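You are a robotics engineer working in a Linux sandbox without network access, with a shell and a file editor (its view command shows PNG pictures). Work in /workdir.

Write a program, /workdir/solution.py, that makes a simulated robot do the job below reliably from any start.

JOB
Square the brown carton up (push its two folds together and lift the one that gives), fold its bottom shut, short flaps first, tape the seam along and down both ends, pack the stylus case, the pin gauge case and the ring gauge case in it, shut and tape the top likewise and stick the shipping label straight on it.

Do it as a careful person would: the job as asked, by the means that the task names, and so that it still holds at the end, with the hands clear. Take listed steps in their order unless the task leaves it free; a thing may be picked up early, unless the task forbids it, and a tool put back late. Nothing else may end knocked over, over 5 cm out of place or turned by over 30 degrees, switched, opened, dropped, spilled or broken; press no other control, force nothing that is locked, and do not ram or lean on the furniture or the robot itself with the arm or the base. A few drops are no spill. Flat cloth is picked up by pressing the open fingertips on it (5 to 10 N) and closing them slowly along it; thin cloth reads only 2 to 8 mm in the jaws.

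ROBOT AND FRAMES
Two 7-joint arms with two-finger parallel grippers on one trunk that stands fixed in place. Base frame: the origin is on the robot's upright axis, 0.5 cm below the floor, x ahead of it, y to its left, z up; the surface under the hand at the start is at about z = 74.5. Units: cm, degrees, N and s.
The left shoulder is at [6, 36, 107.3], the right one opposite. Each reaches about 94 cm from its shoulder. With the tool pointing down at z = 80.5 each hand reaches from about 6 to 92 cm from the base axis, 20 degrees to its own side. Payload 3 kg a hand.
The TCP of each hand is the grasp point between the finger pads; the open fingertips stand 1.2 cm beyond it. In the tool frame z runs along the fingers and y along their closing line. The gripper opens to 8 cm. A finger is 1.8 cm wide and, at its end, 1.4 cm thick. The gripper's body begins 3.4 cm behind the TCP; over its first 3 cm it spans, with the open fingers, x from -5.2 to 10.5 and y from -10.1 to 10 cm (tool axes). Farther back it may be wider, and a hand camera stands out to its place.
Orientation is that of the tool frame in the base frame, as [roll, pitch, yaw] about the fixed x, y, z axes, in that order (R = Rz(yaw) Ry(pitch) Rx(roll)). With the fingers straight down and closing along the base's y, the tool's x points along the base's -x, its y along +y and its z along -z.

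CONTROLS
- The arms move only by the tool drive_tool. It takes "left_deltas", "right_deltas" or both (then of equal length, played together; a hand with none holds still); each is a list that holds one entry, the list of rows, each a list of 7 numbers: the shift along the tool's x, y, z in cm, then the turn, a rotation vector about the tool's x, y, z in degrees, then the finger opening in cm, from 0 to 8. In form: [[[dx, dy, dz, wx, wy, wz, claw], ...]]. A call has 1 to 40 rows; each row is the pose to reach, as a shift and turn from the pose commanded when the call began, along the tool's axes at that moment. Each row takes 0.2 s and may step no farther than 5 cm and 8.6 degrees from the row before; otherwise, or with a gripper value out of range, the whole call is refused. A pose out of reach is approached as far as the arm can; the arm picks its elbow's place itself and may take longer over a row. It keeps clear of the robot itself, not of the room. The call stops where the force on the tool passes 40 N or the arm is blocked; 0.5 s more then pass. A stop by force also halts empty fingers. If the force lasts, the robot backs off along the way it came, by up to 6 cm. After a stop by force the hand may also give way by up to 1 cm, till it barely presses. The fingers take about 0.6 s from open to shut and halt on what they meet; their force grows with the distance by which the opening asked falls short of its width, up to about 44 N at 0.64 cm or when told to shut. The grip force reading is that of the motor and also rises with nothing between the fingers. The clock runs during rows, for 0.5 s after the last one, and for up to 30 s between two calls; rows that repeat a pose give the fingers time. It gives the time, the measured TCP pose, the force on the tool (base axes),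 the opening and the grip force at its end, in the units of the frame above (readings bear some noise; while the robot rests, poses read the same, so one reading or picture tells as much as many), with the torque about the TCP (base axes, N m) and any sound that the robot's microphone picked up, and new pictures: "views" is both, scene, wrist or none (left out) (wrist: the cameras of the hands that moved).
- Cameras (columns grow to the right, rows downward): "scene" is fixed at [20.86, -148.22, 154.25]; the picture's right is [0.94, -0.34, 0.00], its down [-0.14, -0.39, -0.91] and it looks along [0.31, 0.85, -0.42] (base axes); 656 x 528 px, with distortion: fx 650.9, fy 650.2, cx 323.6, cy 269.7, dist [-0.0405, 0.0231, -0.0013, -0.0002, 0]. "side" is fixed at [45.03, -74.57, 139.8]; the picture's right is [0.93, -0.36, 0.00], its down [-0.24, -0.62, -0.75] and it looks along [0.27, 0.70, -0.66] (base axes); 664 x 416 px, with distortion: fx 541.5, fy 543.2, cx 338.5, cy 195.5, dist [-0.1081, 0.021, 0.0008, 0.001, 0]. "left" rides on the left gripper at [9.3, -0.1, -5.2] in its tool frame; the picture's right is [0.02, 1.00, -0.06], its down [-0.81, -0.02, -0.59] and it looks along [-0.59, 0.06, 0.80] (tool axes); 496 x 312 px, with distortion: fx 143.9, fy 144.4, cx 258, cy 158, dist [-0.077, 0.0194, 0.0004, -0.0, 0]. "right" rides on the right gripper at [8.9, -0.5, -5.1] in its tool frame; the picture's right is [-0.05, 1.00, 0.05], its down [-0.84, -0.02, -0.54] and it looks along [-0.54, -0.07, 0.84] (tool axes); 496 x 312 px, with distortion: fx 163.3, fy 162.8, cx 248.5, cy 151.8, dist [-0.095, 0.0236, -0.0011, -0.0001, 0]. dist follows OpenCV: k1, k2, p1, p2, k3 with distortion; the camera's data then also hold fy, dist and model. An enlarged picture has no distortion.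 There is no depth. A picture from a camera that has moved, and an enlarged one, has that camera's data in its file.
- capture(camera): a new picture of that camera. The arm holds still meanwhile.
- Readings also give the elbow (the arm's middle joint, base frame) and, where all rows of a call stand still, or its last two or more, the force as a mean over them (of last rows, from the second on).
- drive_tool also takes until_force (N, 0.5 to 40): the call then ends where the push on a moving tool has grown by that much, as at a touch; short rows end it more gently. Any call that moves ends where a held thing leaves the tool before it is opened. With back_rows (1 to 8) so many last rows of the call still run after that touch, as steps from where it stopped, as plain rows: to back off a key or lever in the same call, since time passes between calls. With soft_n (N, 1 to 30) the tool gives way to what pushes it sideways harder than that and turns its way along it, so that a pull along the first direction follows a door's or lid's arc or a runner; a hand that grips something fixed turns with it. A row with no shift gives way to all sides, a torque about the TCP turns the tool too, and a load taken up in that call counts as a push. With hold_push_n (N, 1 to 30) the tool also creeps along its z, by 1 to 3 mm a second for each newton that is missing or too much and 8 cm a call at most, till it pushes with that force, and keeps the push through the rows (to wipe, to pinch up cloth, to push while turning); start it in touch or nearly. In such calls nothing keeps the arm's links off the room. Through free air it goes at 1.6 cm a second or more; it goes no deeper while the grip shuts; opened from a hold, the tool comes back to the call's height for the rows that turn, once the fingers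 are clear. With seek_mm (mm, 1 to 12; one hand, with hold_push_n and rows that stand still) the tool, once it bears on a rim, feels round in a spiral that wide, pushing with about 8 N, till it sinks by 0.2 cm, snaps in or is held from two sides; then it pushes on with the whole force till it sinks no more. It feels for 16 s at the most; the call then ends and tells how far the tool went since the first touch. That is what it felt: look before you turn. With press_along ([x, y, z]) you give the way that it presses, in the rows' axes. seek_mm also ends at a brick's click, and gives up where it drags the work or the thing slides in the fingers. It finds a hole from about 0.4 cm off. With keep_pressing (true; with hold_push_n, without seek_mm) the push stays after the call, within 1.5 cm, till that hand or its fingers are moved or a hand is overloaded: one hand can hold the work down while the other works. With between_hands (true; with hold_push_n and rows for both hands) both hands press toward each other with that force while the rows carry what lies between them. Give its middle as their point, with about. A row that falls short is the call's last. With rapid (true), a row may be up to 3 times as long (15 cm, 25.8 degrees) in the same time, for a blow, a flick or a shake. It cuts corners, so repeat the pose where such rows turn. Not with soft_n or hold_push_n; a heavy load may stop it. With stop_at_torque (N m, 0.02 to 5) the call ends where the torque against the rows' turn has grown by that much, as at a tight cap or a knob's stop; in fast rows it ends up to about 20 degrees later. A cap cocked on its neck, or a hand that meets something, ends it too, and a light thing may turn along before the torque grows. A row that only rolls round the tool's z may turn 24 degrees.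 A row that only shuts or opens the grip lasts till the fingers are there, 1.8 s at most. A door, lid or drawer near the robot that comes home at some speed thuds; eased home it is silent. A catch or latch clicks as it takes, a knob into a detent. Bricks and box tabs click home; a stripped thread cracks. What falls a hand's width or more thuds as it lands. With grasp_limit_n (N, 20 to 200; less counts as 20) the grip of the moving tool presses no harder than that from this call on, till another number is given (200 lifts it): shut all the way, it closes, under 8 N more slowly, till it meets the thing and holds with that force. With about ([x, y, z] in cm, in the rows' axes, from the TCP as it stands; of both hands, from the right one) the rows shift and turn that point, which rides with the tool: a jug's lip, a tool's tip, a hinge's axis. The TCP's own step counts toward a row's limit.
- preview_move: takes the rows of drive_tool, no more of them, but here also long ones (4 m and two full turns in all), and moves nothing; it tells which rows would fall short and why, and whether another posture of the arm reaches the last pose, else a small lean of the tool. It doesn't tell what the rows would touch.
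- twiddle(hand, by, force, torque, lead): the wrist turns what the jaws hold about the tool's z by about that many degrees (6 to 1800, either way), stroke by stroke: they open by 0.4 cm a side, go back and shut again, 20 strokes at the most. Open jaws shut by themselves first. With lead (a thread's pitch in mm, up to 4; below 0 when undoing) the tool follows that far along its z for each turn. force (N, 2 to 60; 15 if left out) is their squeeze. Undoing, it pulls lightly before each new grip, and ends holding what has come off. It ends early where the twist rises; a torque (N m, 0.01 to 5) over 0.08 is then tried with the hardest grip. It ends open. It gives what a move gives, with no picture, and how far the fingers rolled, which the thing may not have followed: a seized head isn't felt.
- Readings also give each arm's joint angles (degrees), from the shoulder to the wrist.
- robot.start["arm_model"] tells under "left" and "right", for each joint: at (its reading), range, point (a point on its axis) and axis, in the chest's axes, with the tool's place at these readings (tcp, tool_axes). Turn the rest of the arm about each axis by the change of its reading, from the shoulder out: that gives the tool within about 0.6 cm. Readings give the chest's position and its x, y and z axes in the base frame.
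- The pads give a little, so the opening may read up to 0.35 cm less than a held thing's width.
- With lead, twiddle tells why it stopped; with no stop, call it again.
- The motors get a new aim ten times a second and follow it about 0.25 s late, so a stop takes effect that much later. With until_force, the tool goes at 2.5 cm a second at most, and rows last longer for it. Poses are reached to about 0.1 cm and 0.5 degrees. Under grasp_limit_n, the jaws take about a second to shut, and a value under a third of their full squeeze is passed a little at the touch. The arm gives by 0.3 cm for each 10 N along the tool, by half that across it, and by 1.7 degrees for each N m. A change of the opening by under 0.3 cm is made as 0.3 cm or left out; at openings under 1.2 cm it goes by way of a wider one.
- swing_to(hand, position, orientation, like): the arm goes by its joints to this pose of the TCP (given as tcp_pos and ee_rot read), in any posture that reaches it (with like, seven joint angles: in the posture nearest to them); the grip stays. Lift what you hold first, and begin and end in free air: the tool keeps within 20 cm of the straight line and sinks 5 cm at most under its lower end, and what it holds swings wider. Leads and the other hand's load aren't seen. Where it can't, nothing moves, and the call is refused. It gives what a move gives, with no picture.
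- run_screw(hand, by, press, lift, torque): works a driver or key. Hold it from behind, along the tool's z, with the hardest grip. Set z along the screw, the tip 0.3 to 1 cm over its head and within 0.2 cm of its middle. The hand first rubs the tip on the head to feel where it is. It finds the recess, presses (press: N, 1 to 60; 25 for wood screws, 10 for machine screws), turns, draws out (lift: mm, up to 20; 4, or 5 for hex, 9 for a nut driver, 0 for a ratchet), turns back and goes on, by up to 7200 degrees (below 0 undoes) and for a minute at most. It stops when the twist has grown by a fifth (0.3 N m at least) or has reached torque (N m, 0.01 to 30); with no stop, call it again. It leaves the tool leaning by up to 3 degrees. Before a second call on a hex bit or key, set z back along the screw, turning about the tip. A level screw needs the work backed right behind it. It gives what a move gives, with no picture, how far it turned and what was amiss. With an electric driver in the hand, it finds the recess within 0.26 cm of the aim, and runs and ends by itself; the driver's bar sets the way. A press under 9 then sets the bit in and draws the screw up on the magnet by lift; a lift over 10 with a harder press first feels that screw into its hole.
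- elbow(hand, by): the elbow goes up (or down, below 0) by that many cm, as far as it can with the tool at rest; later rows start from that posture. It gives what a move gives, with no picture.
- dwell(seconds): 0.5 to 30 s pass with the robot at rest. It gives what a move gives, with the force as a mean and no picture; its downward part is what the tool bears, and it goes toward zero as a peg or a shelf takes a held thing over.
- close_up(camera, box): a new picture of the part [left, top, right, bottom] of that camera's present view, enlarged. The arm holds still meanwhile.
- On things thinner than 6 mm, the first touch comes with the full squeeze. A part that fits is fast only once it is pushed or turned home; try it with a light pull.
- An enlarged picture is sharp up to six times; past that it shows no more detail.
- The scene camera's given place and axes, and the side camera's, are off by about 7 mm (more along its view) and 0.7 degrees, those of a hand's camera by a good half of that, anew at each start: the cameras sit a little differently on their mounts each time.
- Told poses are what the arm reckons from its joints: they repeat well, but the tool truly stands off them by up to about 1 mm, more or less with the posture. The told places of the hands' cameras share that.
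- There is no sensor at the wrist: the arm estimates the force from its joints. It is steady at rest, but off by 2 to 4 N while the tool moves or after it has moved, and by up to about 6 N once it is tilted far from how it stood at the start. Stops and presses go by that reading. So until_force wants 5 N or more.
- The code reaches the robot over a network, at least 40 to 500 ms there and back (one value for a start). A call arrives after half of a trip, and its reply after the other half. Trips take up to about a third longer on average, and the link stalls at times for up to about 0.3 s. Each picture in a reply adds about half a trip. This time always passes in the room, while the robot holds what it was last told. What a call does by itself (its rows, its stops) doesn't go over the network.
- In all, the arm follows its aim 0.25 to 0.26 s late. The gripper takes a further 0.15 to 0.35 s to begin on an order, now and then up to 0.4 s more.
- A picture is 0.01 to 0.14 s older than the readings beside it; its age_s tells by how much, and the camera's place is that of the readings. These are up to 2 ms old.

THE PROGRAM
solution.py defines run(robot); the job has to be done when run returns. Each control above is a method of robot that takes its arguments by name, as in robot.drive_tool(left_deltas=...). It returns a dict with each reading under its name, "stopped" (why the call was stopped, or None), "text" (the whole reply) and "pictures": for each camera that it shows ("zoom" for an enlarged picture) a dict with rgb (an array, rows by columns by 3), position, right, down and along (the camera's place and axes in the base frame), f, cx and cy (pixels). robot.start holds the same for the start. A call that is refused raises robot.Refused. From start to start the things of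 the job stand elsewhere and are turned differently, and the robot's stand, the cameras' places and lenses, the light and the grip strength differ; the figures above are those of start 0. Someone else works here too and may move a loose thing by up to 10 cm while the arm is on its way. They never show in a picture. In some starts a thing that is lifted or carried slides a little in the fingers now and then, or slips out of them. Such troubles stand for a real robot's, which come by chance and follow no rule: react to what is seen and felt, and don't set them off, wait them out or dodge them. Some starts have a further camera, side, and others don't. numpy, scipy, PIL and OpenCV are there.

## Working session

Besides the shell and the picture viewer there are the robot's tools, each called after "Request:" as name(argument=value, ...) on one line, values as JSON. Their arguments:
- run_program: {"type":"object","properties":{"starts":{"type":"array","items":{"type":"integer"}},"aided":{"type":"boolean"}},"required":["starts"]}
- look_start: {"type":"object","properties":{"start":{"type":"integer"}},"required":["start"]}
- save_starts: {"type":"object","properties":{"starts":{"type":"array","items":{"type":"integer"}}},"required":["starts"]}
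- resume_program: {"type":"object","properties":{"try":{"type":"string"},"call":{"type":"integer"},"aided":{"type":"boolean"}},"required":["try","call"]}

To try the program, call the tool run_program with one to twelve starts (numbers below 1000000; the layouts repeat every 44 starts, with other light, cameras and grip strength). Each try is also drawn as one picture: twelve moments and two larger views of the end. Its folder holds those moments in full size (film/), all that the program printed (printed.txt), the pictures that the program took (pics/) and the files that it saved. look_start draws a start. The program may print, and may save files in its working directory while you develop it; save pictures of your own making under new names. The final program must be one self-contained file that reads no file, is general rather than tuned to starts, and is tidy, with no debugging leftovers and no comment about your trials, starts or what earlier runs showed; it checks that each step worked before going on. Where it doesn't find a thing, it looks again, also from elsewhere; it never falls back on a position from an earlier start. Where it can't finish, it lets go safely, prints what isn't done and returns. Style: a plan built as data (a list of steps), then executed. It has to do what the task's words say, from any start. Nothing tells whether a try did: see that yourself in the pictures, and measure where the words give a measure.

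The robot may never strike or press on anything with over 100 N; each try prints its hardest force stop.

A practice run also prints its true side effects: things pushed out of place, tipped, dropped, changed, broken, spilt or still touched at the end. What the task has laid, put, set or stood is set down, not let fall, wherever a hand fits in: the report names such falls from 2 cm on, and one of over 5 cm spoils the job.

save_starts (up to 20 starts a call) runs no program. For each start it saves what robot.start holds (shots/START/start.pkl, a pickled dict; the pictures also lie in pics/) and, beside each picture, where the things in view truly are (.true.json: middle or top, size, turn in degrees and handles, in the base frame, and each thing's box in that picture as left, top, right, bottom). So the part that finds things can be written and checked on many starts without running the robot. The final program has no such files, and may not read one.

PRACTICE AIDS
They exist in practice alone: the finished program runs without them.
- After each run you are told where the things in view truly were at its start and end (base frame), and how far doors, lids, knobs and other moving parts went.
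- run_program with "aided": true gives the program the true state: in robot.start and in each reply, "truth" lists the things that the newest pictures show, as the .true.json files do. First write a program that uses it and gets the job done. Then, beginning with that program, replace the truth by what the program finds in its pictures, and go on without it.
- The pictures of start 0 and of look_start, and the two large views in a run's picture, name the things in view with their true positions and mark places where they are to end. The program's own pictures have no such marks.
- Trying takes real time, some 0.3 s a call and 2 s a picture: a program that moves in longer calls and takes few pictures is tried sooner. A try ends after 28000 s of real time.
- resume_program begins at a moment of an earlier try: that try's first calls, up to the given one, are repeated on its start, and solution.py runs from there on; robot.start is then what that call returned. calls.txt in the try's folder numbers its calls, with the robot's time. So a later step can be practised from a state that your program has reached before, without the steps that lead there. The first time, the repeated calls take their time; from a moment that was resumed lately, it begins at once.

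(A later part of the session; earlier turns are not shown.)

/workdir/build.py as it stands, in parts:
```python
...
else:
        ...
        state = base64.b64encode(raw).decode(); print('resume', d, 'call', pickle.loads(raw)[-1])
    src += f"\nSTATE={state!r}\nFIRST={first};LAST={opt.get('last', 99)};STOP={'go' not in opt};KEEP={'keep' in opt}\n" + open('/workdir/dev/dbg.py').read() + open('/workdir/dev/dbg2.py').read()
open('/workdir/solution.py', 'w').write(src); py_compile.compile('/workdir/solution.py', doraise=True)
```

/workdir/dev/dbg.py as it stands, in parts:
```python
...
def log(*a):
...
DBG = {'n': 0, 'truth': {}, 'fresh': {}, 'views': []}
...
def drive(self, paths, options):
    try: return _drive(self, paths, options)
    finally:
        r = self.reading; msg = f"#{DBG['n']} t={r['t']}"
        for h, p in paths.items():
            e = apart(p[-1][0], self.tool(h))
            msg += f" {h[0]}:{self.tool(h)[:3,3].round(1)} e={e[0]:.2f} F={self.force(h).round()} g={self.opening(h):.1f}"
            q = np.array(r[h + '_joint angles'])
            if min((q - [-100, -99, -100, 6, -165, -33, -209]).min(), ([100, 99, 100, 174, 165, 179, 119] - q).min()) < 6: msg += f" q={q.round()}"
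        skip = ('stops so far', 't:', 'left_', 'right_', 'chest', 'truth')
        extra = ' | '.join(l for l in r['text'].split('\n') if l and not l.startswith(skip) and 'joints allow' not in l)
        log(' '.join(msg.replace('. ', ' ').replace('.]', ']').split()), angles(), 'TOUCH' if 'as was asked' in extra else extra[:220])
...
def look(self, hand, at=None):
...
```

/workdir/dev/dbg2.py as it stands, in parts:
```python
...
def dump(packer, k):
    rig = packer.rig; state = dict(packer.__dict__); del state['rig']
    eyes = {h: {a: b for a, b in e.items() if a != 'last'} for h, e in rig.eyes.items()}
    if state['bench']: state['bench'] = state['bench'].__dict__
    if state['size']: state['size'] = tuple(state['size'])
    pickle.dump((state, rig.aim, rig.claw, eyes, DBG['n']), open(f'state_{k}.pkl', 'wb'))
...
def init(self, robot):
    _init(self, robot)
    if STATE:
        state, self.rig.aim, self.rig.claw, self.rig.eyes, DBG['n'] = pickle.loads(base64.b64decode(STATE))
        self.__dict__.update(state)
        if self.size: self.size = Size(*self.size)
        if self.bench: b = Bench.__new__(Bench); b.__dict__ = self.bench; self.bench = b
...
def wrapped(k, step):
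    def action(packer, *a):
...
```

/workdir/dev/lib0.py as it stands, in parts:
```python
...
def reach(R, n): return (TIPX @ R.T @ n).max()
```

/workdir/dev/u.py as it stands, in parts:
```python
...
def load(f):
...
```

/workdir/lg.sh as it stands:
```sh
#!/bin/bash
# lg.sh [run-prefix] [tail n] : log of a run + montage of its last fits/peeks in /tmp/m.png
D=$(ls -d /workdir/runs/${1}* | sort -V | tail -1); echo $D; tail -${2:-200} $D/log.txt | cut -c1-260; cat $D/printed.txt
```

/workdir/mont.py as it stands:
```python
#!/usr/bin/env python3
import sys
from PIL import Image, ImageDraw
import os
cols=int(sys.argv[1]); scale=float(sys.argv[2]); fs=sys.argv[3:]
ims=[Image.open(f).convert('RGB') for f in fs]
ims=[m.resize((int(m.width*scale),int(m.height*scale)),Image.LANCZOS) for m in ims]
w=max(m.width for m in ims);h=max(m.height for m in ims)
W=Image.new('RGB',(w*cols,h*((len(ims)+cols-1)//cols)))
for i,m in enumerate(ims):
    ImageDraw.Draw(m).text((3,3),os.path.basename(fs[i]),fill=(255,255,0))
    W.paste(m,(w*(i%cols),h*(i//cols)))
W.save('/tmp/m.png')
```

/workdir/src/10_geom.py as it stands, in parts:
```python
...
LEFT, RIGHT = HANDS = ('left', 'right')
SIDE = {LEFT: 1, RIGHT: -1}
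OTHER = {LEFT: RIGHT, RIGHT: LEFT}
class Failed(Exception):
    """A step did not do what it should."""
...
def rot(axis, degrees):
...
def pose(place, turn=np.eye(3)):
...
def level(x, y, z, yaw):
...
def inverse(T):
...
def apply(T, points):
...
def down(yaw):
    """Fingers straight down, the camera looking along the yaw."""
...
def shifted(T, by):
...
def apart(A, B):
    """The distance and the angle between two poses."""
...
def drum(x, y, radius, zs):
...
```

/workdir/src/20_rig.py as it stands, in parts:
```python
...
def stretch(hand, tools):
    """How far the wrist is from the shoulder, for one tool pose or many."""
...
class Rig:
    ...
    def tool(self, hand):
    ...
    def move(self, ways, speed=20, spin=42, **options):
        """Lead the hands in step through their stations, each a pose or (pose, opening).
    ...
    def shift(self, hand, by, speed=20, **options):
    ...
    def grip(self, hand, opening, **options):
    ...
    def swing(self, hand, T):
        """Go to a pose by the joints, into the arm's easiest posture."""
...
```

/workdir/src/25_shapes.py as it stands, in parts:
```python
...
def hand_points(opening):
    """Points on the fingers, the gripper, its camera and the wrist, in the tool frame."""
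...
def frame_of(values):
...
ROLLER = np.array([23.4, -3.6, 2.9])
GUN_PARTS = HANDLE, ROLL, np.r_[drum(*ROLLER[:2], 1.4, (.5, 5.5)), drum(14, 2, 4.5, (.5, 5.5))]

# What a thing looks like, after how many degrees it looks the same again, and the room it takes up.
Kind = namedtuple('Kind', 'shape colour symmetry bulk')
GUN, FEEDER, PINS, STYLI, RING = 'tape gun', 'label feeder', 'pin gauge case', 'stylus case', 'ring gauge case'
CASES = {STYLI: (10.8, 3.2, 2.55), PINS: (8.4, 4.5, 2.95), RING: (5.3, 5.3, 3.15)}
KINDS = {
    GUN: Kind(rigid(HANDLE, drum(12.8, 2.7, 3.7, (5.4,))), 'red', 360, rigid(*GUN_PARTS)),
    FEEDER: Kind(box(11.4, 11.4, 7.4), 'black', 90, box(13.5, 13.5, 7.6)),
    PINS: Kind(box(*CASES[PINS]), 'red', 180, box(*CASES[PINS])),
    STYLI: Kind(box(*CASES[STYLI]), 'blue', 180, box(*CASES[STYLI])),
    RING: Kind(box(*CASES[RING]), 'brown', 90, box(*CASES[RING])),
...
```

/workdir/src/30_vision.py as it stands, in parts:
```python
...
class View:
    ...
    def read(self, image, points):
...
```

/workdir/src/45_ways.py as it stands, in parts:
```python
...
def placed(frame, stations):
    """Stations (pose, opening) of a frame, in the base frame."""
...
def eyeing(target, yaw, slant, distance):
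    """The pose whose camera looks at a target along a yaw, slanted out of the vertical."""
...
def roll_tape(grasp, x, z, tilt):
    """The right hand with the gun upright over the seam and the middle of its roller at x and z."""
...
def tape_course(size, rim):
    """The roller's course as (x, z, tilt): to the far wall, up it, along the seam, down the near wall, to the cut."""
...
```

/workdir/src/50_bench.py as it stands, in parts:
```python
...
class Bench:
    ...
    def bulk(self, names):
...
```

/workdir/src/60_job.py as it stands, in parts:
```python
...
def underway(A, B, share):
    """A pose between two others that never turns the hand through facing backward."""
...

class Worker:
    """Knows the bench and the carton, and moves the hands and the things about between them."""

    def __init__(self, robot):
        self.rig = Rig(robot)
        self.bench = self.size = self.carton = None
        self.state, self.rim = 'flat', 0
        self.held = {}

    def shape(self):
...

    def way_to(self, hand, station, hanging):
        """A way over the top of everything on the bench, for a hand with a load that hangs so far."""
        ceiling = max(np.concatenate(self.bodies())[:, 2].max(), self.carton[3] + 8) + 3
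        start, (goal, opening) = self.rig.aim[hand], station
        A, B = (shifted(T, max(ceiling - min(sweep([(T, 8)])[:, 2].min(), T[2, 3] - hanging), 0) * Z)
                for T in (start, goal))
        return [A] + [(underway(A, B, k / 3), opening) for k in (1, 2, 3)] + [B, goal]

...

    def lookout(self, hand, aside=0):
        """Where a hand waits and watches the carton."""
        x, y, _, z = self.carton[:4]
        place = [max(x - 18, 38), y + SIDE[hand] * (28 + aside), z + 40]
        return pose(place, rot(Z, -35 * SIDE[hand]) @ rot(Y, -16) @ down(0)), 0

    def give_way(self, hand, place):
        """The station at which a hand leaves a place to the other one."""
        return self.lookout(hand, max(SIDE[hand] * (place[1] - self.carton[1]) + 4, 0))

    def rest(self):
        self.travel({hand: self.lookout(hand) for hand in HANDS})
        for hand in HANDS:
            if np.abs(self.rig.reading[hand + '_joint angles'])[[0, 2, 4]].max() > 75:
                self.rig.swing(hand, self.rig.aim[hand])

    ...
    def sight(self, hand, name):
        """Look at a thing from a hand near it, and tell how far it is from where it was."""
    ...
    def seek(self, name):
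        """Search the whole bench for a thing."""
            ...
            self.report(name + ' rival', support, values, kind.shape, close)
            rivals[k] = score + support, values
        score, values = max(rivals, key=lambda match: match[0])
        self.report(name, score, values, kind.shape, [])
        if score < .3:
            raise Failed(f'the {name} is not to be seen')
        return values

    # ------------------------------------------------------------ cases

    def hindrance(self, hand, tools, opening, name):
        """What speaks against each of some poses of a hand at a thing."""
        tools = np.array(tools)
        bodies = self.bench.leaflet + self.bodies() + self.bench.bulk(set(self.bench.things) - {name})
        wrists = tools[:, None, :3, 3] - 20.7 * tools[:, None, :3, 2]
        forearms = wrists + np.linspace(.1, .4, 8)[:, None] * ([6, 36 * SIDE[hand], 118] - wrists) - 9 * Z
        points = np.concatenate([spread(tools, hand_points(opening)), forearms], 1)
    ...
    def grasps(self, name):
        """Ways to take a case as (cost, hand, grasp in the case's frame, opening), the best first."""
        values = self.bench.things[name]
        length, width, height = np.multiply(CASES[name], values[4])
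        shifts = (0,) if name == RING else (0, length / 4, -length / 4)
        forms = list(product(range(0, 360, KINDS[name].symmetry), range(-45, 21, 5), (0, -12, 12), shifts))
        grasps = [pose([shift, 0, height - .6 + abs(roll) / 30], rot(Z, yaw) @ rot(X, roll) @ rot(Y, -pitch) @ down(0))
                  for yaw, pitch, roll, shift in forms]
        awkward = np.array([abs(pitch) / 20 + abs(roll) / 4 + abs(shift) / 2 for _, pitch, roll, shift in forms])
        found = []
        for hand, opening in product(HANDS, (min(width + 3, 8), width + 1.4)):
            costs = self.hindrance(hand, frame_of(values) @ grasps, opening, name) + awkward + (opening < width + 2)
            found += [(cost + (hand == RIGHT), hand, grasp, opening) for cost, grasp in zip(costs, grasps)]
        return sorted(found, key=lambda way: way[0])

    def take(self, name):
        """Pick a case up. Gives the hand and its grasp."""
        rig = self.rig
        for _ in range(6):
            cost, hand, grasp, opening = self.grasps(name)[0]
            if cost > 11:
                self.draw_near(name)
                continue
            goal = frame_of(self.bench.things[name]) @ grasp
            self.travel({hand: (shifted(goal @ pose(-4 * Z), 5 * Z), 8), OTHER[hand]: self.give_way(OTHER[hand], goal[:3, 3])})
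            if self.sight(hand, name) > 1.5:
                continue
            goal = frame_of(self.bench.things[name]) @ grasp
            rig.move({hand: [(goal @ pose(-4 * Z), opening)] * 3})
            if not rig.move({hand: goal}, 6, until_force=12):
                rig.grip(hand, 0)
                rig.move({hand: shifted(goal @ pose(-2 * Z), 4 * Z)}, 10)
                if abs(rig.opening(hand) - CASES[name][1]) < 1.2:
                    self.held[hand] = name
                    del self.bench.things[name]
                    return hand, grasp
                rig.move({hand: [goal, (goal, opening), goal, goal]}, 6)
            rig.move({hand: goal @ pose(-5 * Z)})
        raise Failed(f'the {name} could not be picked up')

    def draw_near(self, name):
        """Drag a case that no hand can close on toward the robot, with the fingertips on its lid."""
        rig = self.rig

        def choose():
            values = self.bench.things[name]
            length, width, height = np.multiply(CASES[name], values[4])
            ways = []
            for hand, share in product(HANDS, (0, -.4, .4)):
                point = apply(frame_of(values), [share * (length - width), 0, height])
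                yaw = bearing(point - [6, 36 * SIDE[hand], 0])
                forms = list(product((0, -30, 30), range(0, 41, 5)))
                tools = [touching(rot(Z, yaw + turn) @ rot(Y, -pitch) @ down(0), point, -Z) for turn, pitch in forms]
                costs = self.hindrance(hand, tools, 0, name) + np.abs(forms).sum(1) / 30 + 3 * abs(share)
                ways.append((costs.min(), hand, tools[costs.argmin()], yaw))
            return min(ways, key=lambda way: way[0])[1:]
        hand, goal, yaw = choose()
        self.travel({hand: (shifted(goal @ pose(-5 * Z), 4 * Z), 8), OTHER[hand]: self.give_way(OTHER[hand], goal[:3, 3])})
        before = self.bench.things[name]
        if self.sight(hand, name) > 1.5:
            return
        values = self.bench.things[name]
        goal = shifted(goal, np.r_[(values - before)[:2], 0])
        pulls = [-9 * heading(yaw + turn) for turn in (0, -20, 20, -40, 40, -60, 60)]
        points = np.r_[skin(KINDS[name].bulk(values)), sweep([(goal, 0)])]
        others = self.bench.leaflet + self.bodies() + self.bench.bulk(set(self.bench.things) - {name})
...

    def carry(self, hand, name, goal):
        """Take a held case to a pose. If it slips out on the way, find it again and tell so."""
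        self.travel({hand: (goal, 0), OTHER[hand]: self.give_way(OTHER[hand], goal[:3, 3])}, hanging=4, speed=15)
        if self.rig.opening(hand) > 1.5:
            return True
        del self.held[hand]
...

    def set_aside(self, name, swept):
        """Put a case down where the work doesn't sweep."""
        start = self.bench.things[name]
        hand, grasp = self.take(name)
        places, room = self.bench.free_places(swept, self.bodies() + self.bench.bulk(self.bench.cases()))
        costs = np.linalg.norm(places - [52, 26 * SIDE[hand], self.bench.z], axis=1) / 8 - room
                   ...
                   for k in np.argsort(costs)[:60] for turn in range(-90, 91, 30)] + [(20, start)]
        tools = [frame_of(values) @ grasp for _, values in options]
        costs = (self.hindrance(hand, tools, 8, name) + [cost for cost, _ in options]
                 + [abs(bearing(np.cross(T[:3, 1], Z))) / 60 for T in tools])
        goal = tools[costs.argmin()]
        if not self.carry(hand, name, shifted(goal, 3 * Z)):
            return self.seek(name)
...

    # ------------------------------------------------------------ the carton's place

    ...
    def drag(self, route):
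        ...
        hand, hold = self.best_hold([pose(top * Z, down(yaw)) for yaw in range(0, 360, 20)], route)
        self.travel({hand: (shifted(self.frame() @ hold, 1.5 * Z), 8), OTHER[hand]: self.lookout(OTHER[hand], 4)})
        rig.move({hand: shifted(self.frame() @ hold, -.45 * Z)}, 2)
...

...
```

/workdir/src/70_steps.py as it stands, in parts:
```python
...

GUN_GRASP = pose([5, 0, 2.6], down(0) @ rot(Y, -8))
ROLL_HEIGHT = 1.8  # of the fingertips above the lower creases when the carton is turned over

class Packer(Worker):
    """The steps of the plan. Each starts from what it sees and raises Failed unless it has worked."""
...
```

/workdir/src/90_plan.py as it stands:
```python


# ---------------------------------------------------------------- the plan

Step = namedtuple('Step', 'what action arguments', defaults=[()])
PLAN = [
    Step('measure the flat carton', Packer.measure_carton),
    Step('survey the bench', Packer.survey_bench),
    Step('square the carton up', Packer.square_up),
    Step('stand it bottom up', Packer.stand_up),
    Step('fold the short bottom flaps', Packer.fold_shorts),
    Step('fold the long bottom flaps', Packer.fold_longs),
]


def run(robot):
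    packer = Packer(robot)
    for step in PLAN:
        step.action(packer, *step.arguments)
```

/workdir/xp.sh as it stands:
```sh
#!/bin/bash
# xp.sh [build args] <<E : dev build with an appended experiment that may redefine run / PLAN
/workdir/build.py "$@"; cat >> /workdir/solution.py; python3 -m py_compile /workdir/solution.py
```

View /tmp/m.png

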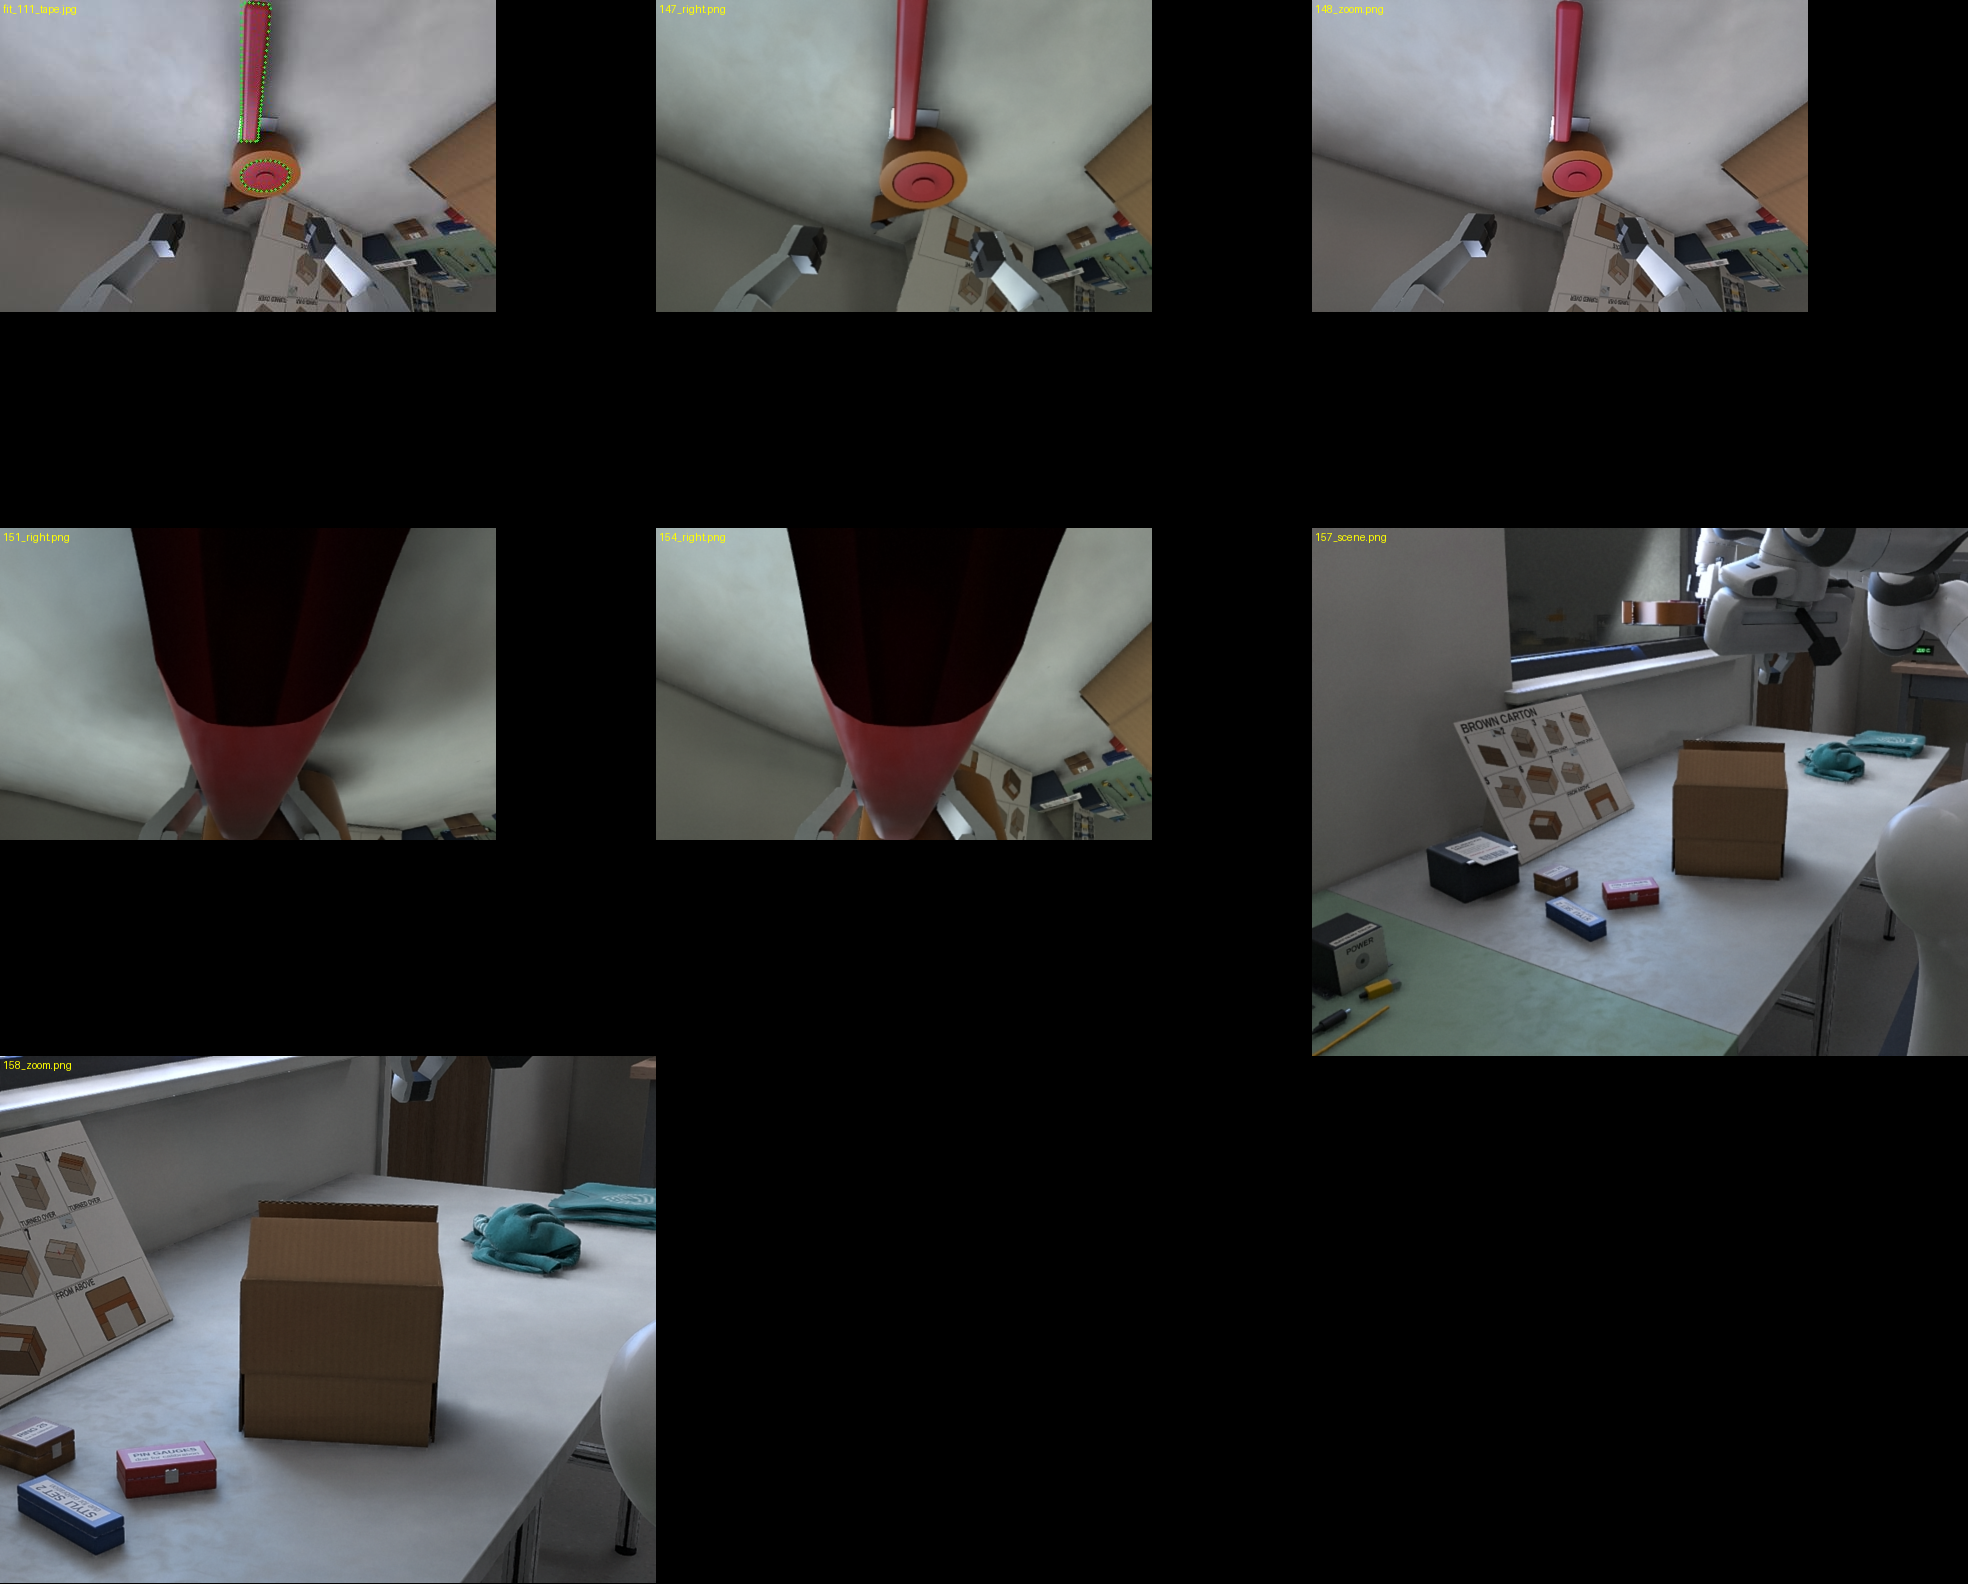

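```bash
cd /workdir && python3 - <<'E'
s=open('src/60_job.py').read()
a=s.index('    def way_to'); b=s.index('    def lookout')
s=s[:a]+'''    def way_to(self, hand, station):
        """A way for a hand and its load over the top of everything on the bench."""
        ceiling = max(np.concatenate(self.bodies())[:, 2].max(), self.carton[3] + 8) + 3
        start, (goal, opening) = self.rig.aim[hand], station
        points = np.concatenate([hand_points(8)] + (self.held[hand].bodies() if hand in self.held else []))

        def raised(T):
            return shifted(T, max(ceiling - apply(T, points)[:, 2].min(), 0) * Z)
        A, B = raised(start), raised(goal)
        return [A] + [(raised(underway(A, B, k / 4)), opening) for k in (1, 2, 3, 4)] + [B, goal]

    def travel(self, goals):
        """Take hands to their stations; an arm that can't follow in a line goes by its joints."""
        hands = [hand for hand in goals if max(apart(self.rig.aim[hand], goals[hand][0])) > .5]
        pace = (14, 30) if self.held else (20, 42)
        try:
            if hands:
                self.rig.move({hand: self.way_to(hand, goals[hand]) for hand in hands}, *pace)
        except OutOfReach:
            for hand in sorted(hands, key=lambda hand: -goals[hand][0][2, 3]):
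                way = self.way_to(hand, goals[hand])
                if len(hands) > 1:
                    self.travel({hand: goals[hand]})
                else:
                    self.rig.swing(hand, shifted(way[-2], 4 * Z))
                    self.rig.move({hand: way[-3:]}, *pace)

'''+s[b:]
s=s.replace('''class Worker:''','''class Load(namedtuple('Load', 'name grasp home')):
    """A thing in a hand: the hand's pose in the thing's frame, and the values of the place that it came from."""

    def bodies(self):
        return [apply(inverse(self.grasp), body) for body in KINDS[self.name].bulk(np.array([0, 0, 0, 0, 1.]))]


class Worker:''')
s=s.replace("self.held[hand] = name\n                    del self.bench.things[name]","self.held[hand] = Load(name, grasp, self.bench.things.pop(name))")
s=s.replace(", hanging=4, speed=15)",")")
open('src/60_job.py','w').write(s)
for f in ('dev/dbg.py','dev/dbg2.py'):
    s=open(f).read()
    s=s.replace("    if state['size']: state","    state['held'] = {h: tuple(l) for h, l in state['held'].items()}\n    if state['size']: state")
    s=s.replace("        if self.size: self.size = Size","        self.held = {h: Load(*l) for h, l in self.held.items()}\n        if self.size: self.size = Size")
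    s=s.replace("[-100, -99, -100, 6, -165","[-166, -99, -166, 6, -165").replace("[100, 99, 100, 174, 165","[166, 99, 166, 174, 165")
    open(f,'w').write(s)
E
./xp.sh from=065:6 keep <<'E'
def x(self):
    rig, size, rim = self.rig, self.size, self.rim
    goal = frame_of(self.bench.things[GUN]) @ GUN_GRASP
    self.travel({RIGHT: (shifted(goal, 14 * Z), 8)})
    log(self.sight(RIGHT, GUN))
    goal = frame_of(self.bench.things[GUN]) @ GUN_GRASP
    rig.move({RIGHT: [(shifted(goal, 5 * Z), 6), goal]}, 8)
    rig.grip(RIGHT, 0); self.held[RIGHT] = Load(GUN, GUN_GRASP, self.bench.things.pop(GUN))
    rig.move({RIGHT: [shifted(goal, 6 * Z), shifted(goal, 15 * Z - 10 * X)]}, 8)
    frame = self.frame(15)
    st = placed(frame, roll_tape(GUN_GRASP, *tape_course(size, rim)['start'][0]))
    self.travel({RIGHT: st}); rig.look(LEFT)
    log(DBG['fresh'].get('tape gun') or DBG['fresh'].get('red tape gun'), rig.reading['right_joint angles'])
    pts = apply(st[0] @ inverse(GUN_GRASP), np.concatenate(GUN_PARTS)); rig.look(LEFT, pts)
    target = apply(st[0] @ inverse(GUN_GRASP), [12, 0, 3])
    for yaw, slant, d in ((0, 55, 27), (-35, 55, 27)):
        self.travel({LEFT: (eyeing(target, yaw, slant, d), 8)}); rig.look(LEFT); rig.look(LEFT, pts); log(rig.reading['left_joint angles'])
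PLAN = [wrapped(6, Step('x', x))]
E
```

```text
resume /workdir/runs/065_start2 call 108
```

Request:
resume_program(try="065_start2", call=108, aided=true)

```text
start 2: the program ran to its end; ended at 264 s after 8 calls; force stops 0; side effects: none; picture: runs/067_start2/film.png
truly, at the start (base frame, cm): brown carton middle [64.6, -13.0, 75.0], turned -87.0 degrees; stylus case middle [64.8, 15.0, 76.2], turned -15.0 degrees; brown carton inside top [60.2, -13.2, 82.4], turned -87.0 degrees; pin gauge case middle [62.2, 3.1, 76.4], turned -134.0 degrees; ring gauge case middle [76.2, 5.6, 76.5], turned -95.0 degrees; shipping label middle [86.7, 12.5, 82.4], turned -100.0 degrees; brown carton back bottom flap middle [56.6, -27.9, 75.9], turned to 0.0 degrees (shut 90.0, open 0.0); brown carton right bottom flap middle [57.2, -30.5, 75.3], turned to -0.0 degrees (shut 90.0, open 0.0); brown carton back wall middle [65.3, -27.4, 75.9], turned to 178.0 degrees (shut 90.0, open 0.0); brown carton right wall middle [65.5, -30.1, 75.3], turned to 2.0 degrees (shut 90.0, open 0.0); brown carton front bottom flap middle [55.9, -13.5, 75.0], turned to 0.0 degrees (shut 90.0, open 0.0); brown carton left bottom flap middle [56.1, -10.8, 75.7], turned to 0.0 degrees (shut 90.0, open 0.0); brown carton back top flap middle [74.0, -27.0, 75.9], turned to 0.0 degrees (shut 90.0, open 0.0); brown carton right top flap middle [73.8, -29.6, 75.3], turned to -0.0 degrees (shut 90.0, open 0.0); brown carton left wall middle [64.5, -10.4, 75.7], turned to 2.0 degrees (shut 90.0, open 0.0); brown carton front top flap middle [73.3, -12.6, 75.0], turned to 0.0 degrees (shut 90.0, open 0.0)
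truly, at the end (base frame, cm): brown carton middle [52.5, -14.3, 87.2], turned -157.0 degrees; stylus case middle [64.8, 15.0, 76.2], turned -15.0 degrees; pin gauge case middle [62.2, 3.1, 76.4], turned -134.0 degrees; ring gauge case middle [76.2, 5.6, 76.5], turned -95.0 degrees; shipping label middle [86.7, 12.5, 82.4], turned -100.0 degrees; red tape gun middle [77.3, -54.0, 77.7], turned 33.0 degrees; brown carton back wall middle [58.1, -28.0, 87.2], turned to 91.0 degrees (shut 90.0, open 0.0); brown carton back top flap middle [58.1, -28.0, 78.5], turned to 0.0 degrees (shut 90.0, open 0.0); brown carton front bottom flap middle [53.5, -16.7, 94.9], turned to 44.6 degrees (shut 90.0, open 0.0); brown carton back bottom flap middle [57.2, -26.0, 95.2], turned to 37.5 degrees (shut 90.0, open 0.0); brown carton left bottom flap middle [61.1, -18.6, 92.0], turned to 87.2 degrees (shut 90.0, open 0.0); brown carton left wall middle [64.5, -17.2, 87.2], turned to 89.0 degrees (shut 90.0, open 0.0); brown carton right bottom flap middle [49.5, -23.8, 92.1], turned to 86.7 degrees (shut 90.0, open 0.0); brown carton left top flap middle [64.5, -17.2, 78.9], turned to 0.0 degrees (shut 90.0, open 0.0); brown carton right wall middle [46.1, -25.2, 87.2], turned to 89.0 degrees (shut 90.0, open 0.0); brown carton right top flap middle [46.1, -25.2, 78.9], turned to -0.0 degrees (shut 90.0, open 0.0)
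truly, parts that move: brown carton back bottom flap turns from 90 (shut) to 0 (open) degrees: 0 at the start, 0 to 37.5 on the way, 37.5 at the end; brown carton right bottom flap turns from 90 (shut) to 0 (open) degrees: -0 at the start, -0 to 86.7 on the way, 86.7 at the end; brown carton back wall turns from 90 (shut) to 0 (open) degrees: 178 at the start, 91 to 178 on the way, 91 at the end; brown carton right wall turns from 90 (shut) to 0 (open) degrees: 2 at the start, 2 to 89 on the way, 89 at the end; brown carton front bottom flap turns from 90 (shut) to 0 (open) degrees: 0 at the start, 0 to 44.6 on the way, 44.6 at the end; brown carton left bottom flap turns from 90 (shut) to 0 (open) degrees: 0 at the start, 0 to 87.2 on the way, 87.2 at the end; brown carton back top flap turns from 90 (shut) to 0 (open) degrees: 0 at the start, 0 to 0 on the way, 0 at the end; brown carton right top flap turns from 90 (shut) to 0 (open) degrees: -0 at the start, -0 to -0 on the way, -0 at the end
```

```bash
cd /workdir && ./lg.sh 067 9 | cut -c1-330; ./mont.py 3 .8 $(ls runs/067*/pics/*.png | tail -6)
```

```text
/workdir/runs/067_start2
== 6 x (call 108)
#109 t=255.2 r:[ 78.2 -55 91.4] e=0.08 F=[0 2 0] g=8.0 bb=38 fb=45 lb=87 lw=89 rb=87 rw=89 
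   tape gun 0.84 74.11 -57.89 35.91 74.86 0.99 | true [80.4, -51.1, 77.7] 36.0 
   tape gun 0.91 74.11 -57.88 35.83 74.86 0.99 | true [80.4, -51.1, 77.7] 36.0 
0.16751558936491429
#112 t=259.0 r:[ 78.1 -54.9 77.5] e=0.10 F=[-1 2 2] g=6.0 bb=38 fb=45 lb=87 lw=89 rb=87 rw=89 
#113 t=260.9 r:[ 78 -54.9 77.5] e=0.12 F=[-0 3 -2] g=2.2 bb=38 fb=45 lb=87 lw=89 rb=87 rw=89 
#114 t=263.5 r:[ 73.4 -55 87.6] e=7.12 F=[-1 1 0] g=0.0 bb=38 fb=45 lb=87 lw=89 rb=87 rw=89 stopped in row 9 (right hand): the held thing left the tool; the commanded pose is now the measured one
!! Failed('stopped in row 9 (right hand): the held thing left the tool; the commanded pose is now the measured one') ['x:1585', 'move:189', 'drive:1502', 'drive:206']
```

View /tmp/m.png

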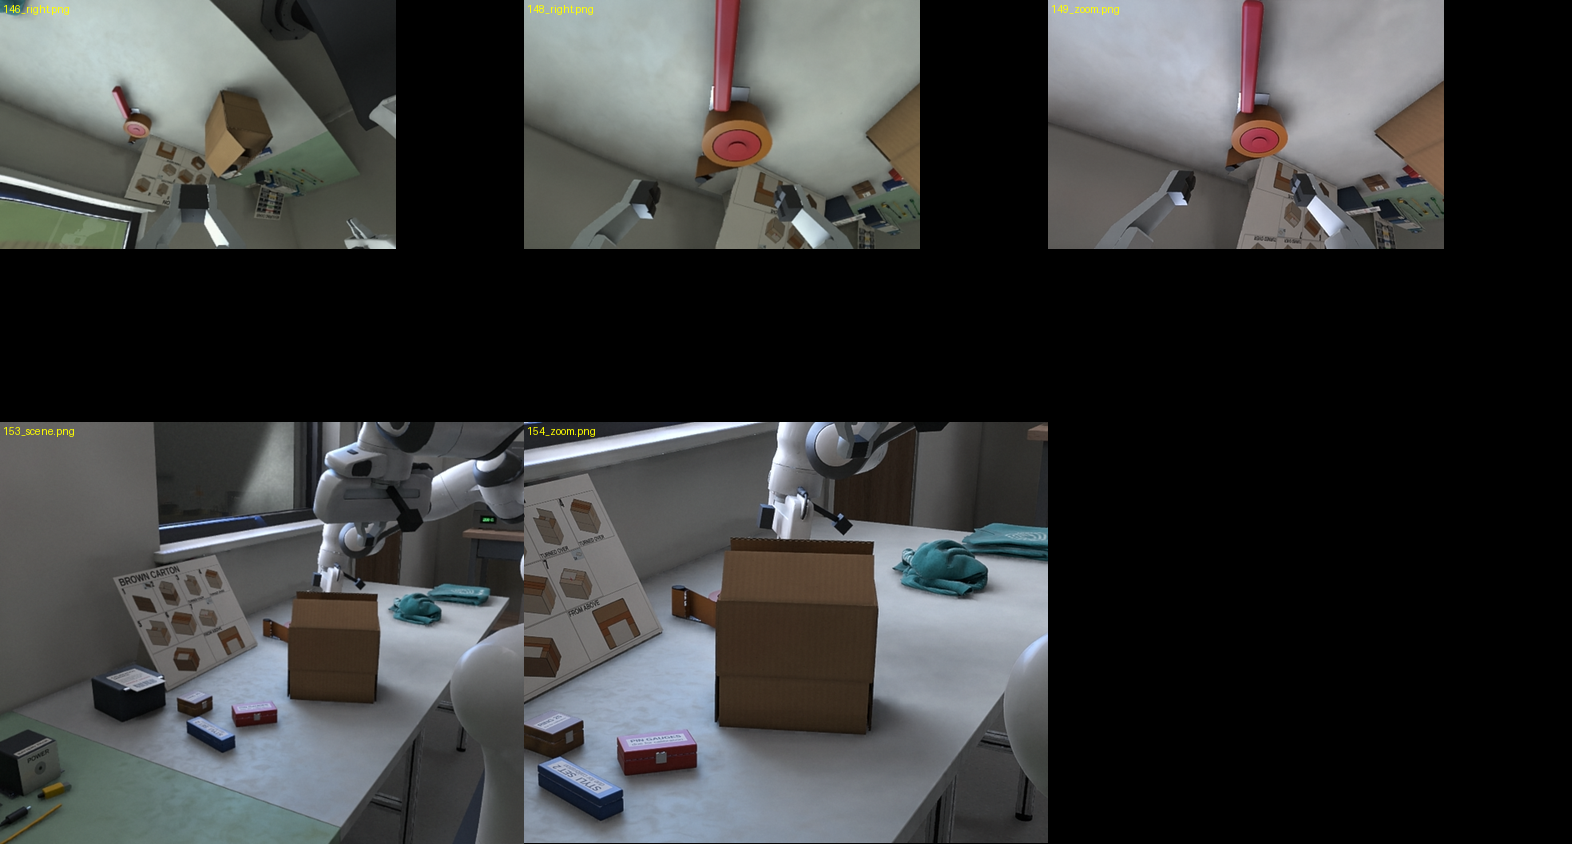

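```bash
cd /workdir && cat > /tmp/g.py <<'E'
exec(open('/workdir/dev/off.py').read())
out=[]
for i in range(40):
    T={}
    for f in glob.glob(f'shots/{i}/pics/*.true.json')+glob.glob(f'shots/{i}/*.true.json'):
        d=json.load(open(f)); d=d if isinstance(d,list) else d.get('things',d.get('truth'))
        for t in d: T[t['name']]=t
    g=T.get('red tape gun')
    if not g: continue
    if i==0: print(g)
    c=np.array(g['centre']); yaw=g['yaw']
    F=level(*(c-rot(Z,yaw)@[9.1,1.8,0])[:2],c[2]-2.85,yaw)
    G=F@GUN_GRASP
    out.append((i,round(stretch(RIGHT,G)),round(stretch(RIGHT,shifted(G,13*Z))),round(yaw),*F[:2,3].round()))
a=np.array(out); print(a.min(0),a.max(0)); print(a[a[:,1]>65].astype(int).tolist())
E
python3 /tmp/g.py; grep -n "def find_near" -A8 src/40_find.py
```

```text
[  1.  41.  39. -20.  45. -70.] [ 39.  57.  56.  46.  69. -29.]
[]
64:def find_near(kind, values, views, radius):
65-    """The best match of a thing round a place, as (score, values)."""
66-    views = clearest(views, values[[0, 1, 3]])
67-    score, values = search(kind.shape, values, kind.colour, views, radius, range(0, kind.symmetry, 9))
68-    support, values = fit(kind.shape, values, [2, 2, 15, 0, .05], kind.colour, views, (1.2, .7, .5))
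69-    return (score + support) / 2, values
70-
71-
72-def find_anywhere(kind, views, z):
```

```bash
cd /workdir && python3 - <<'E'
s=open('src/25_shapes.py').read()
s=s.replace("drum(14, 2, 4.5, (.5, 5.5))]\n","drum(14, 2, 4.5, (.5, 5.5))]\nGUN_GRASP = pose([5, 0, 2.6], down(0) @ rot(Y, -8))\n")
s+="WIDTHS = {GUN: 2.2, **{name: size[1] for name, size in CASES.items()}}\n"
open('src/25_shapes.py','w').write(s)

s=open('src/60_job.py').read()
s=s.replace("""namedtuple('Load', 'name grasp home')):
    \"\"\"A thing in a hand: the hand's pose in the thing's frame, and the values of the place that it came from.\"\"\"""",
"""namedtuple('Load', 'name grasp')):
    \"\"\"A thing in a hand, with the hand's pose in the thing's frame.\"\"\"""")
s=s.replace("        self.held = {}\n","        self.held, self.homes = {}, {}\n")
s=s.replace("# ------------------------------------------------------------ cases","# ------------------------------------------------------------ loose things")
s=s.replace('''        """Ways to take a case as (cost, hand, grasp in the case's frame, opening), the best first."""
''','''        """Ways to take a thing as (cost, hand, grasp in the thing's frame, opening), the best first."""
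        if name == GUN:
            return [(0, RIGHT, GUN_GRASP, 6)]
''')
a=s.index('    def take(self'); b=s.index('    def draw_near')
s=s[:a]+'''    def take(self, name):
        """Pick a thing up. Gives the hand."""
        rig = self.rig
        for _ in range(6):
            cost, hand, grasp, opening = self.grasps(name)[0]
            if cost > 11:
                self.draw_near(name)
                continue
            goal = frame_of(self.bench.things[name]) @ grasp
            self.reach(hand, shifted(goal @ pose(-4 * Z), (11 if name == GUN else 5) * Z), 8)
            if self.sight(hand, name) > 1.5:
                continue
            goal = frame_of(self.bench.things[name]) @ grasp
            rig.move({hand: [(goal @ pose(-4 * Z), opening)] * 3})
            if not rig.move({hand: goal}, 6, until_force=12):
                if abs(rig.grip(hand, 0) / WIDTHS[name] - 1) < .22:
                    self.held[hand] = Load(name, grasp)
                    self.homes.setdefault(name, self.bench.things.pop(name))
                    rig.move({hand: shifted(goal @ pose(-2 * Z), 4 * Z)}, 8)
                    return hand
                rig.grip(hand, opening)
            rig.move({hand: goal @ pose(-5 * Z)})
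        raise Failed(f'the {name} could not be picked up')

    def set_down(self, hand, values):
        """Put what a hand holds on the bench."""
        rig, (name, grasp) = self.rig, self.held[hand]
        goal = frame_of(values) @ grasp
        self.reach(hand, shifted(goal, 3 * Z), 0)
        rig.move({hand: shifted(goal, -.15 * Z)}, 2.5, until_force=8)
        rig.grip(hand, min(WIDTHS[name] + 3, 8))
        del self.held[hand]
        self.bench.things[name] = values.copy()
        rig.move({hand: rig.aim[hand] @ pose(-6 * Z)})

'''+s[b:]
a=s.index('    def carry(self'); b=s.index('    def set_aside')
s=s[:a]+s[b:]
s=s.replace("        hand, grasp = self.take(name)\n","        hand = self.take(name)\n")
s=s.replace("tools = [frame_of(values) @ grasp for _, values in options]","tools = [frame_of(values) @ self.held[hand].grasp for _, values in options]")
a=s.index('        goal = tools[costs.argmin()]\n        if not self.carry'); b=s.index("    # ------------------------------------------------------------ the carton's place")
s=s[:a]+"        self.set_down(hand, options[costs.argmin()][1])\n\n"+s[b:]
a=s.index('    def give_way'); b=s.index('    def rest')
s=s[:a]+'''    def reach(self, hand, goal, opening):
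        """Take one hand to a pose while the other keeps out of its way."""
        other = OTHER[hand]
        aside = max(SIDE[other] * (goal[1, 3] - self.carton[1]) + 4, 0)
        self.travel({hand: (goal, opening), other: self.lookout(other, aside)})

'''+s[b:]
s=s.replace("self.travel({hand: (shifted(goal @ pose(-5 * Z), 4 * Z), 8), OTHER[hand]: self.give_way(OTHER[hand], goal[:3, 3])})","self.reach(hand, shifted(goal @ pose(-5 * Z), 4 * Z), 8)")
s=s.replace("self.travel({hand: (shifted(self.frame() @ hold, 1.5 * Z), 8), OTHER[hand]: self.lookout(OTHER[hand], 4)})","self.reach(hand, shifted(self.frame() @ hold, 1.5 * Z), 8)")
open('src/60_job.py','w').write(s)

s=open('src/70_steps.py').read()
s=s.replace("GUN_GRASP = pose([5, 0, 2.6], down(0) @ rot(Y, -8))\n","")
s+='''
    def recover(self):
        """After a mishap: put down what is still held, back away and find what has slipped out."""
        rig, lost = self.rig, []
        for hand, (name, grasp) in list(self.held.items()):
            if rig.opening(hand) < 1:
                frame = rig.tool(hand) @ inverse(self.held.pop(hand).grasp)
                self.bench.things[name] = np.r_[frame[:2, 3], self.homes[name][2:]]
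                lost.append((hand, name))
        rig.move({hand: (rig.aim[hand], 0 if hand in self.held else max(rig.claw[hand], 3)) for hand in HANDS})
        rig.move({hand: shifted(rig.aim[hand] @ pose(-3 * Z), 2 * Z) for hand in HANDS}, 5)
        for hand, (name, _) in list(self.held.items()):
            self.set_down(hand, self.homes[name])
        for hand, name in lost:
            self.seek(name)
'''
open('src/70_steps.py','w').write(s)

s=open('src/90_plan.py').read()
a=s.index('def run(')
s=s[:a].rstrip()+'''
ATTEMPTS = 3


def carry_out(packer, step):
    """Try a step until it works, and tell whether it did."""
    for _ in range(ATTEMPTS):
        try:
            step.action(packer, *step.arguments)
            return True
        except Failed as failure:
            print(f'Could not {step.what}: {failure}.')
        try:
            packer.recover()
        except Failed as failure:
            print(f'Could not step back: {failure}.')
    return False


def run(robot):
    packer = Packer(robot)
    for done, step in enumerate(PLAN):
        if not carry_out(packer, step):
            print('Not done: ' + '; '.join(left.what for left in PLAN[done:]) + '.')
            return
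    print('The carton is packed, taped and labelled.')
'''
open('src/90_plan.py','w').write(s)
E
grep -n "give_way" src/*.py
./xp.sh from=065:6 keep <<'E'
def x(self):
    rig, size, rim = self.rig, self.size, self.rim
    DBG['n'] = 114; rig.aim[RIGHT] = rig.tool(RIGHT); rig.claw[RIGHT] = 0
    self.held[RIGHT] = Load(GUN, GUN_GRASP); self.homes[GUN] = self.bench.things.pop(GUN)
    self.recover()
    self.take(GUN)
    rig.shift(RIGHT, 8 * Z - 10 * X, 10)
    frame = self.frame(15)
    st = placed(frame, roll_tape(GUN_GRASP, *tape_course(size, rim)['start'][0]))
    self.travel({RIGHT: st}); rig.look(LEFT); dump(self, 7)
    log(DBG['fresh'].get('tape gun') or DBG['fresh'].get('red tape gun'), rig.reading['right_joint angles'])
    pts = apply(st[0] @ inverse(GUN_GRASP), np.concatenate(GUN_PARTS)); rig.look(LEFT, pts)
    target = apply(st[0] @ inverse(GUN_GRASP), [12, 0, 3])
    for yaw, slant, d in ((0, 55, 27), (-35, 55, 27)):
        self.travel({LEFT: (eyeing(target, yaw, slant, d), 8)}); rig.look(LEFT); rig.look(LEFT, pts); log(rig.reading['left_joint angles'])
PLAN = [wrapped(60, Step('x', x))]
E
```

```text
resume /workdir/runs/065_start2 call 108
```

Request:
resume_program(try="067_start2", call=114, aided=true)

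```text
start 2: the program ran to its end; ended at 297 s after 18 calls; force stops 0; side effects: parcel gun is still touched; picture: runs/068_start2/film.png
truly, at the start (base frame, cm): brown carton middle [64.6, -13.0, 75.0], turned -87.0 degrees; stylus case middle [64.8, 15.0, 76.2], turned -15.0 degrees; brown carton inside top [60.2, -13.2, 82.4], turned -87.0 degrees; pin gauge case middle [62.2, 3.1, 76.4], turned -134.0 degrees; ring gauge case middle [76.2, 5.6, 76.5], turned -95.0 degrees; shipping label middle [86.7, 12.5, 82.4], turned -100.0 degrees; brown carton back bottom flap middle [56.6, -27.9, 75.9], turned to 0.0 degrees (shut 90.0, open 0.0); brown carton right bottom flap middle [57.2, -30.5, 75.3], turned to -0.0 degrees (shut 90.0, open 0.0); brown carton back wall middle [65.3, -27.4, 75.9], turned to 178.0 degrees (shut 90.0, open 0.0); brown carton right wall middle [65.5, -30.1, 75.3], turned to 2.0 degrees (shut 90.0, open 0.0); brown carton front bottom flap middle [55.9, -13.5, 75.0], turned to 0.0 degrees (shut 90.0, open 0.0); brown carton left bottom flap middle [56.1, -10.8, 75.7], turned to 0.0 degrees (shut 90.0, open 0.0); brown carton back top flap middle [74.0, -27.0, 75.9], turned to 0.0 degrees (shut 90.0, open 0.0); brown carton right top flap middle [73.8, -29.6, 75.3], turned to -0.0 degrees (shut 90.0, open 0.0); brown carton left wall middle [64.5, -10.4, 75.7], turned to 2.0 degrees (shut 90.0, open 0.0); brown carton front top flap middle [73.3, -12.6, 75.0], turned to 0.0 degrees (shut 90.0, open 0.0)
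truly, at the end (base frame, cm): brown carton middle [52.5, -14.3, 87.2], turned -157.0 degrees; stylus case middle [64.8, 15.0, 76.2], turned -15.0 degrees; pin gauge case middle [62.2, 3.1, 76.4], turned -134.0 degrees; ring gauge case middle [76.2, 5.6, 76.5], turned -95.0 degrees; shipping label middle [86.7, 12.5, 82.4], turned -100.0 degrees; red tape gun middle [73.4, -35.4, 113.8], turned 5.0 degrees; brown carton back bottom flap middle [57.2, -26.0, 95.2], turned to 37.5 degrees (shut 90.0, open 0.0); brown carton left bottom flap middle [61.1, -18.6, 92.0], turned to 87.2 degrees (shut 90.0, open 0.0); brown carton back wall middle [58.1, -28.0, 87.2], turned to 91.0 degrees (shut 90.0, open 0.0); brown carton front bottom flap middle [53.5, -16.7, 94.9], turned to 44.6 degrees (shut 90.0, open 0.0); brown carton right bottom flap middle [49.5, -23.8, 92.1], turned to 86.7 degrees (shut 90.0, open 0.0); brown carton left wall middle [64.5, -17.2, 87.2], turned to 89.0 degrees (shut 90.0, open 0.0); brown carton right wall middle [46.1, -25.2, 87.2], turned to 89.0 degrees (shut 90.0, open 0.0); brown carton back top flap middle [58.1, -28.0, 78.5], turned to 0.0 degrees (shut 90.0, open 0.0); brown carton left top flap middle [64.5, -17.2, 78.9], turned to 0.0 degrees (shut 90.0, open 0.0); brown carton front top flap middle [52.5, -14.4, 78.5], turned to 1.5 degrees (shut 90.0, open 0.0)
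truly, parts that move: brown carton back bottom flap turns from 90 (shut) to 0 (open) degrees: 0 at the start, 0 to 37.5 on the way, 37.5 at the end; brown carton right bottom flap turns from 90 (shut) to 0 (open) degrees: -0 at the start, -0 to 86.7 on the way, 86.7 at the end; brown carton back wall turns from 90 (shut) to 0 (open) degrees: 178 at the start, 91 to 178 on the way, 91 at the end; brown carton right wall turns from 90 (shut) to 0 (open) degrees: 2 at the start, 2 to 89 on the way, 89 at the end; brown carton front bottom flap turns from 90 (shut) to 0 (open) degrees: 0 at the start, 0 to 44.6 on the way, 44.6 at the end; brown carton left bottom flap turns from 90 (shut) to 0 (open) degrees: 0 at the start, 0 to 87.2 on the way, 87.2 at the end; brown carton back top flap turns from 90 (shut) to 0 (open) degrees: 0 at the start, 0 to 0 on the way, 0 at the end; brown carton right top flap turns from 90 (shut) to 0 (open) degrees: -0 at the start, -0 to -0 on the way, -0 at the end
```

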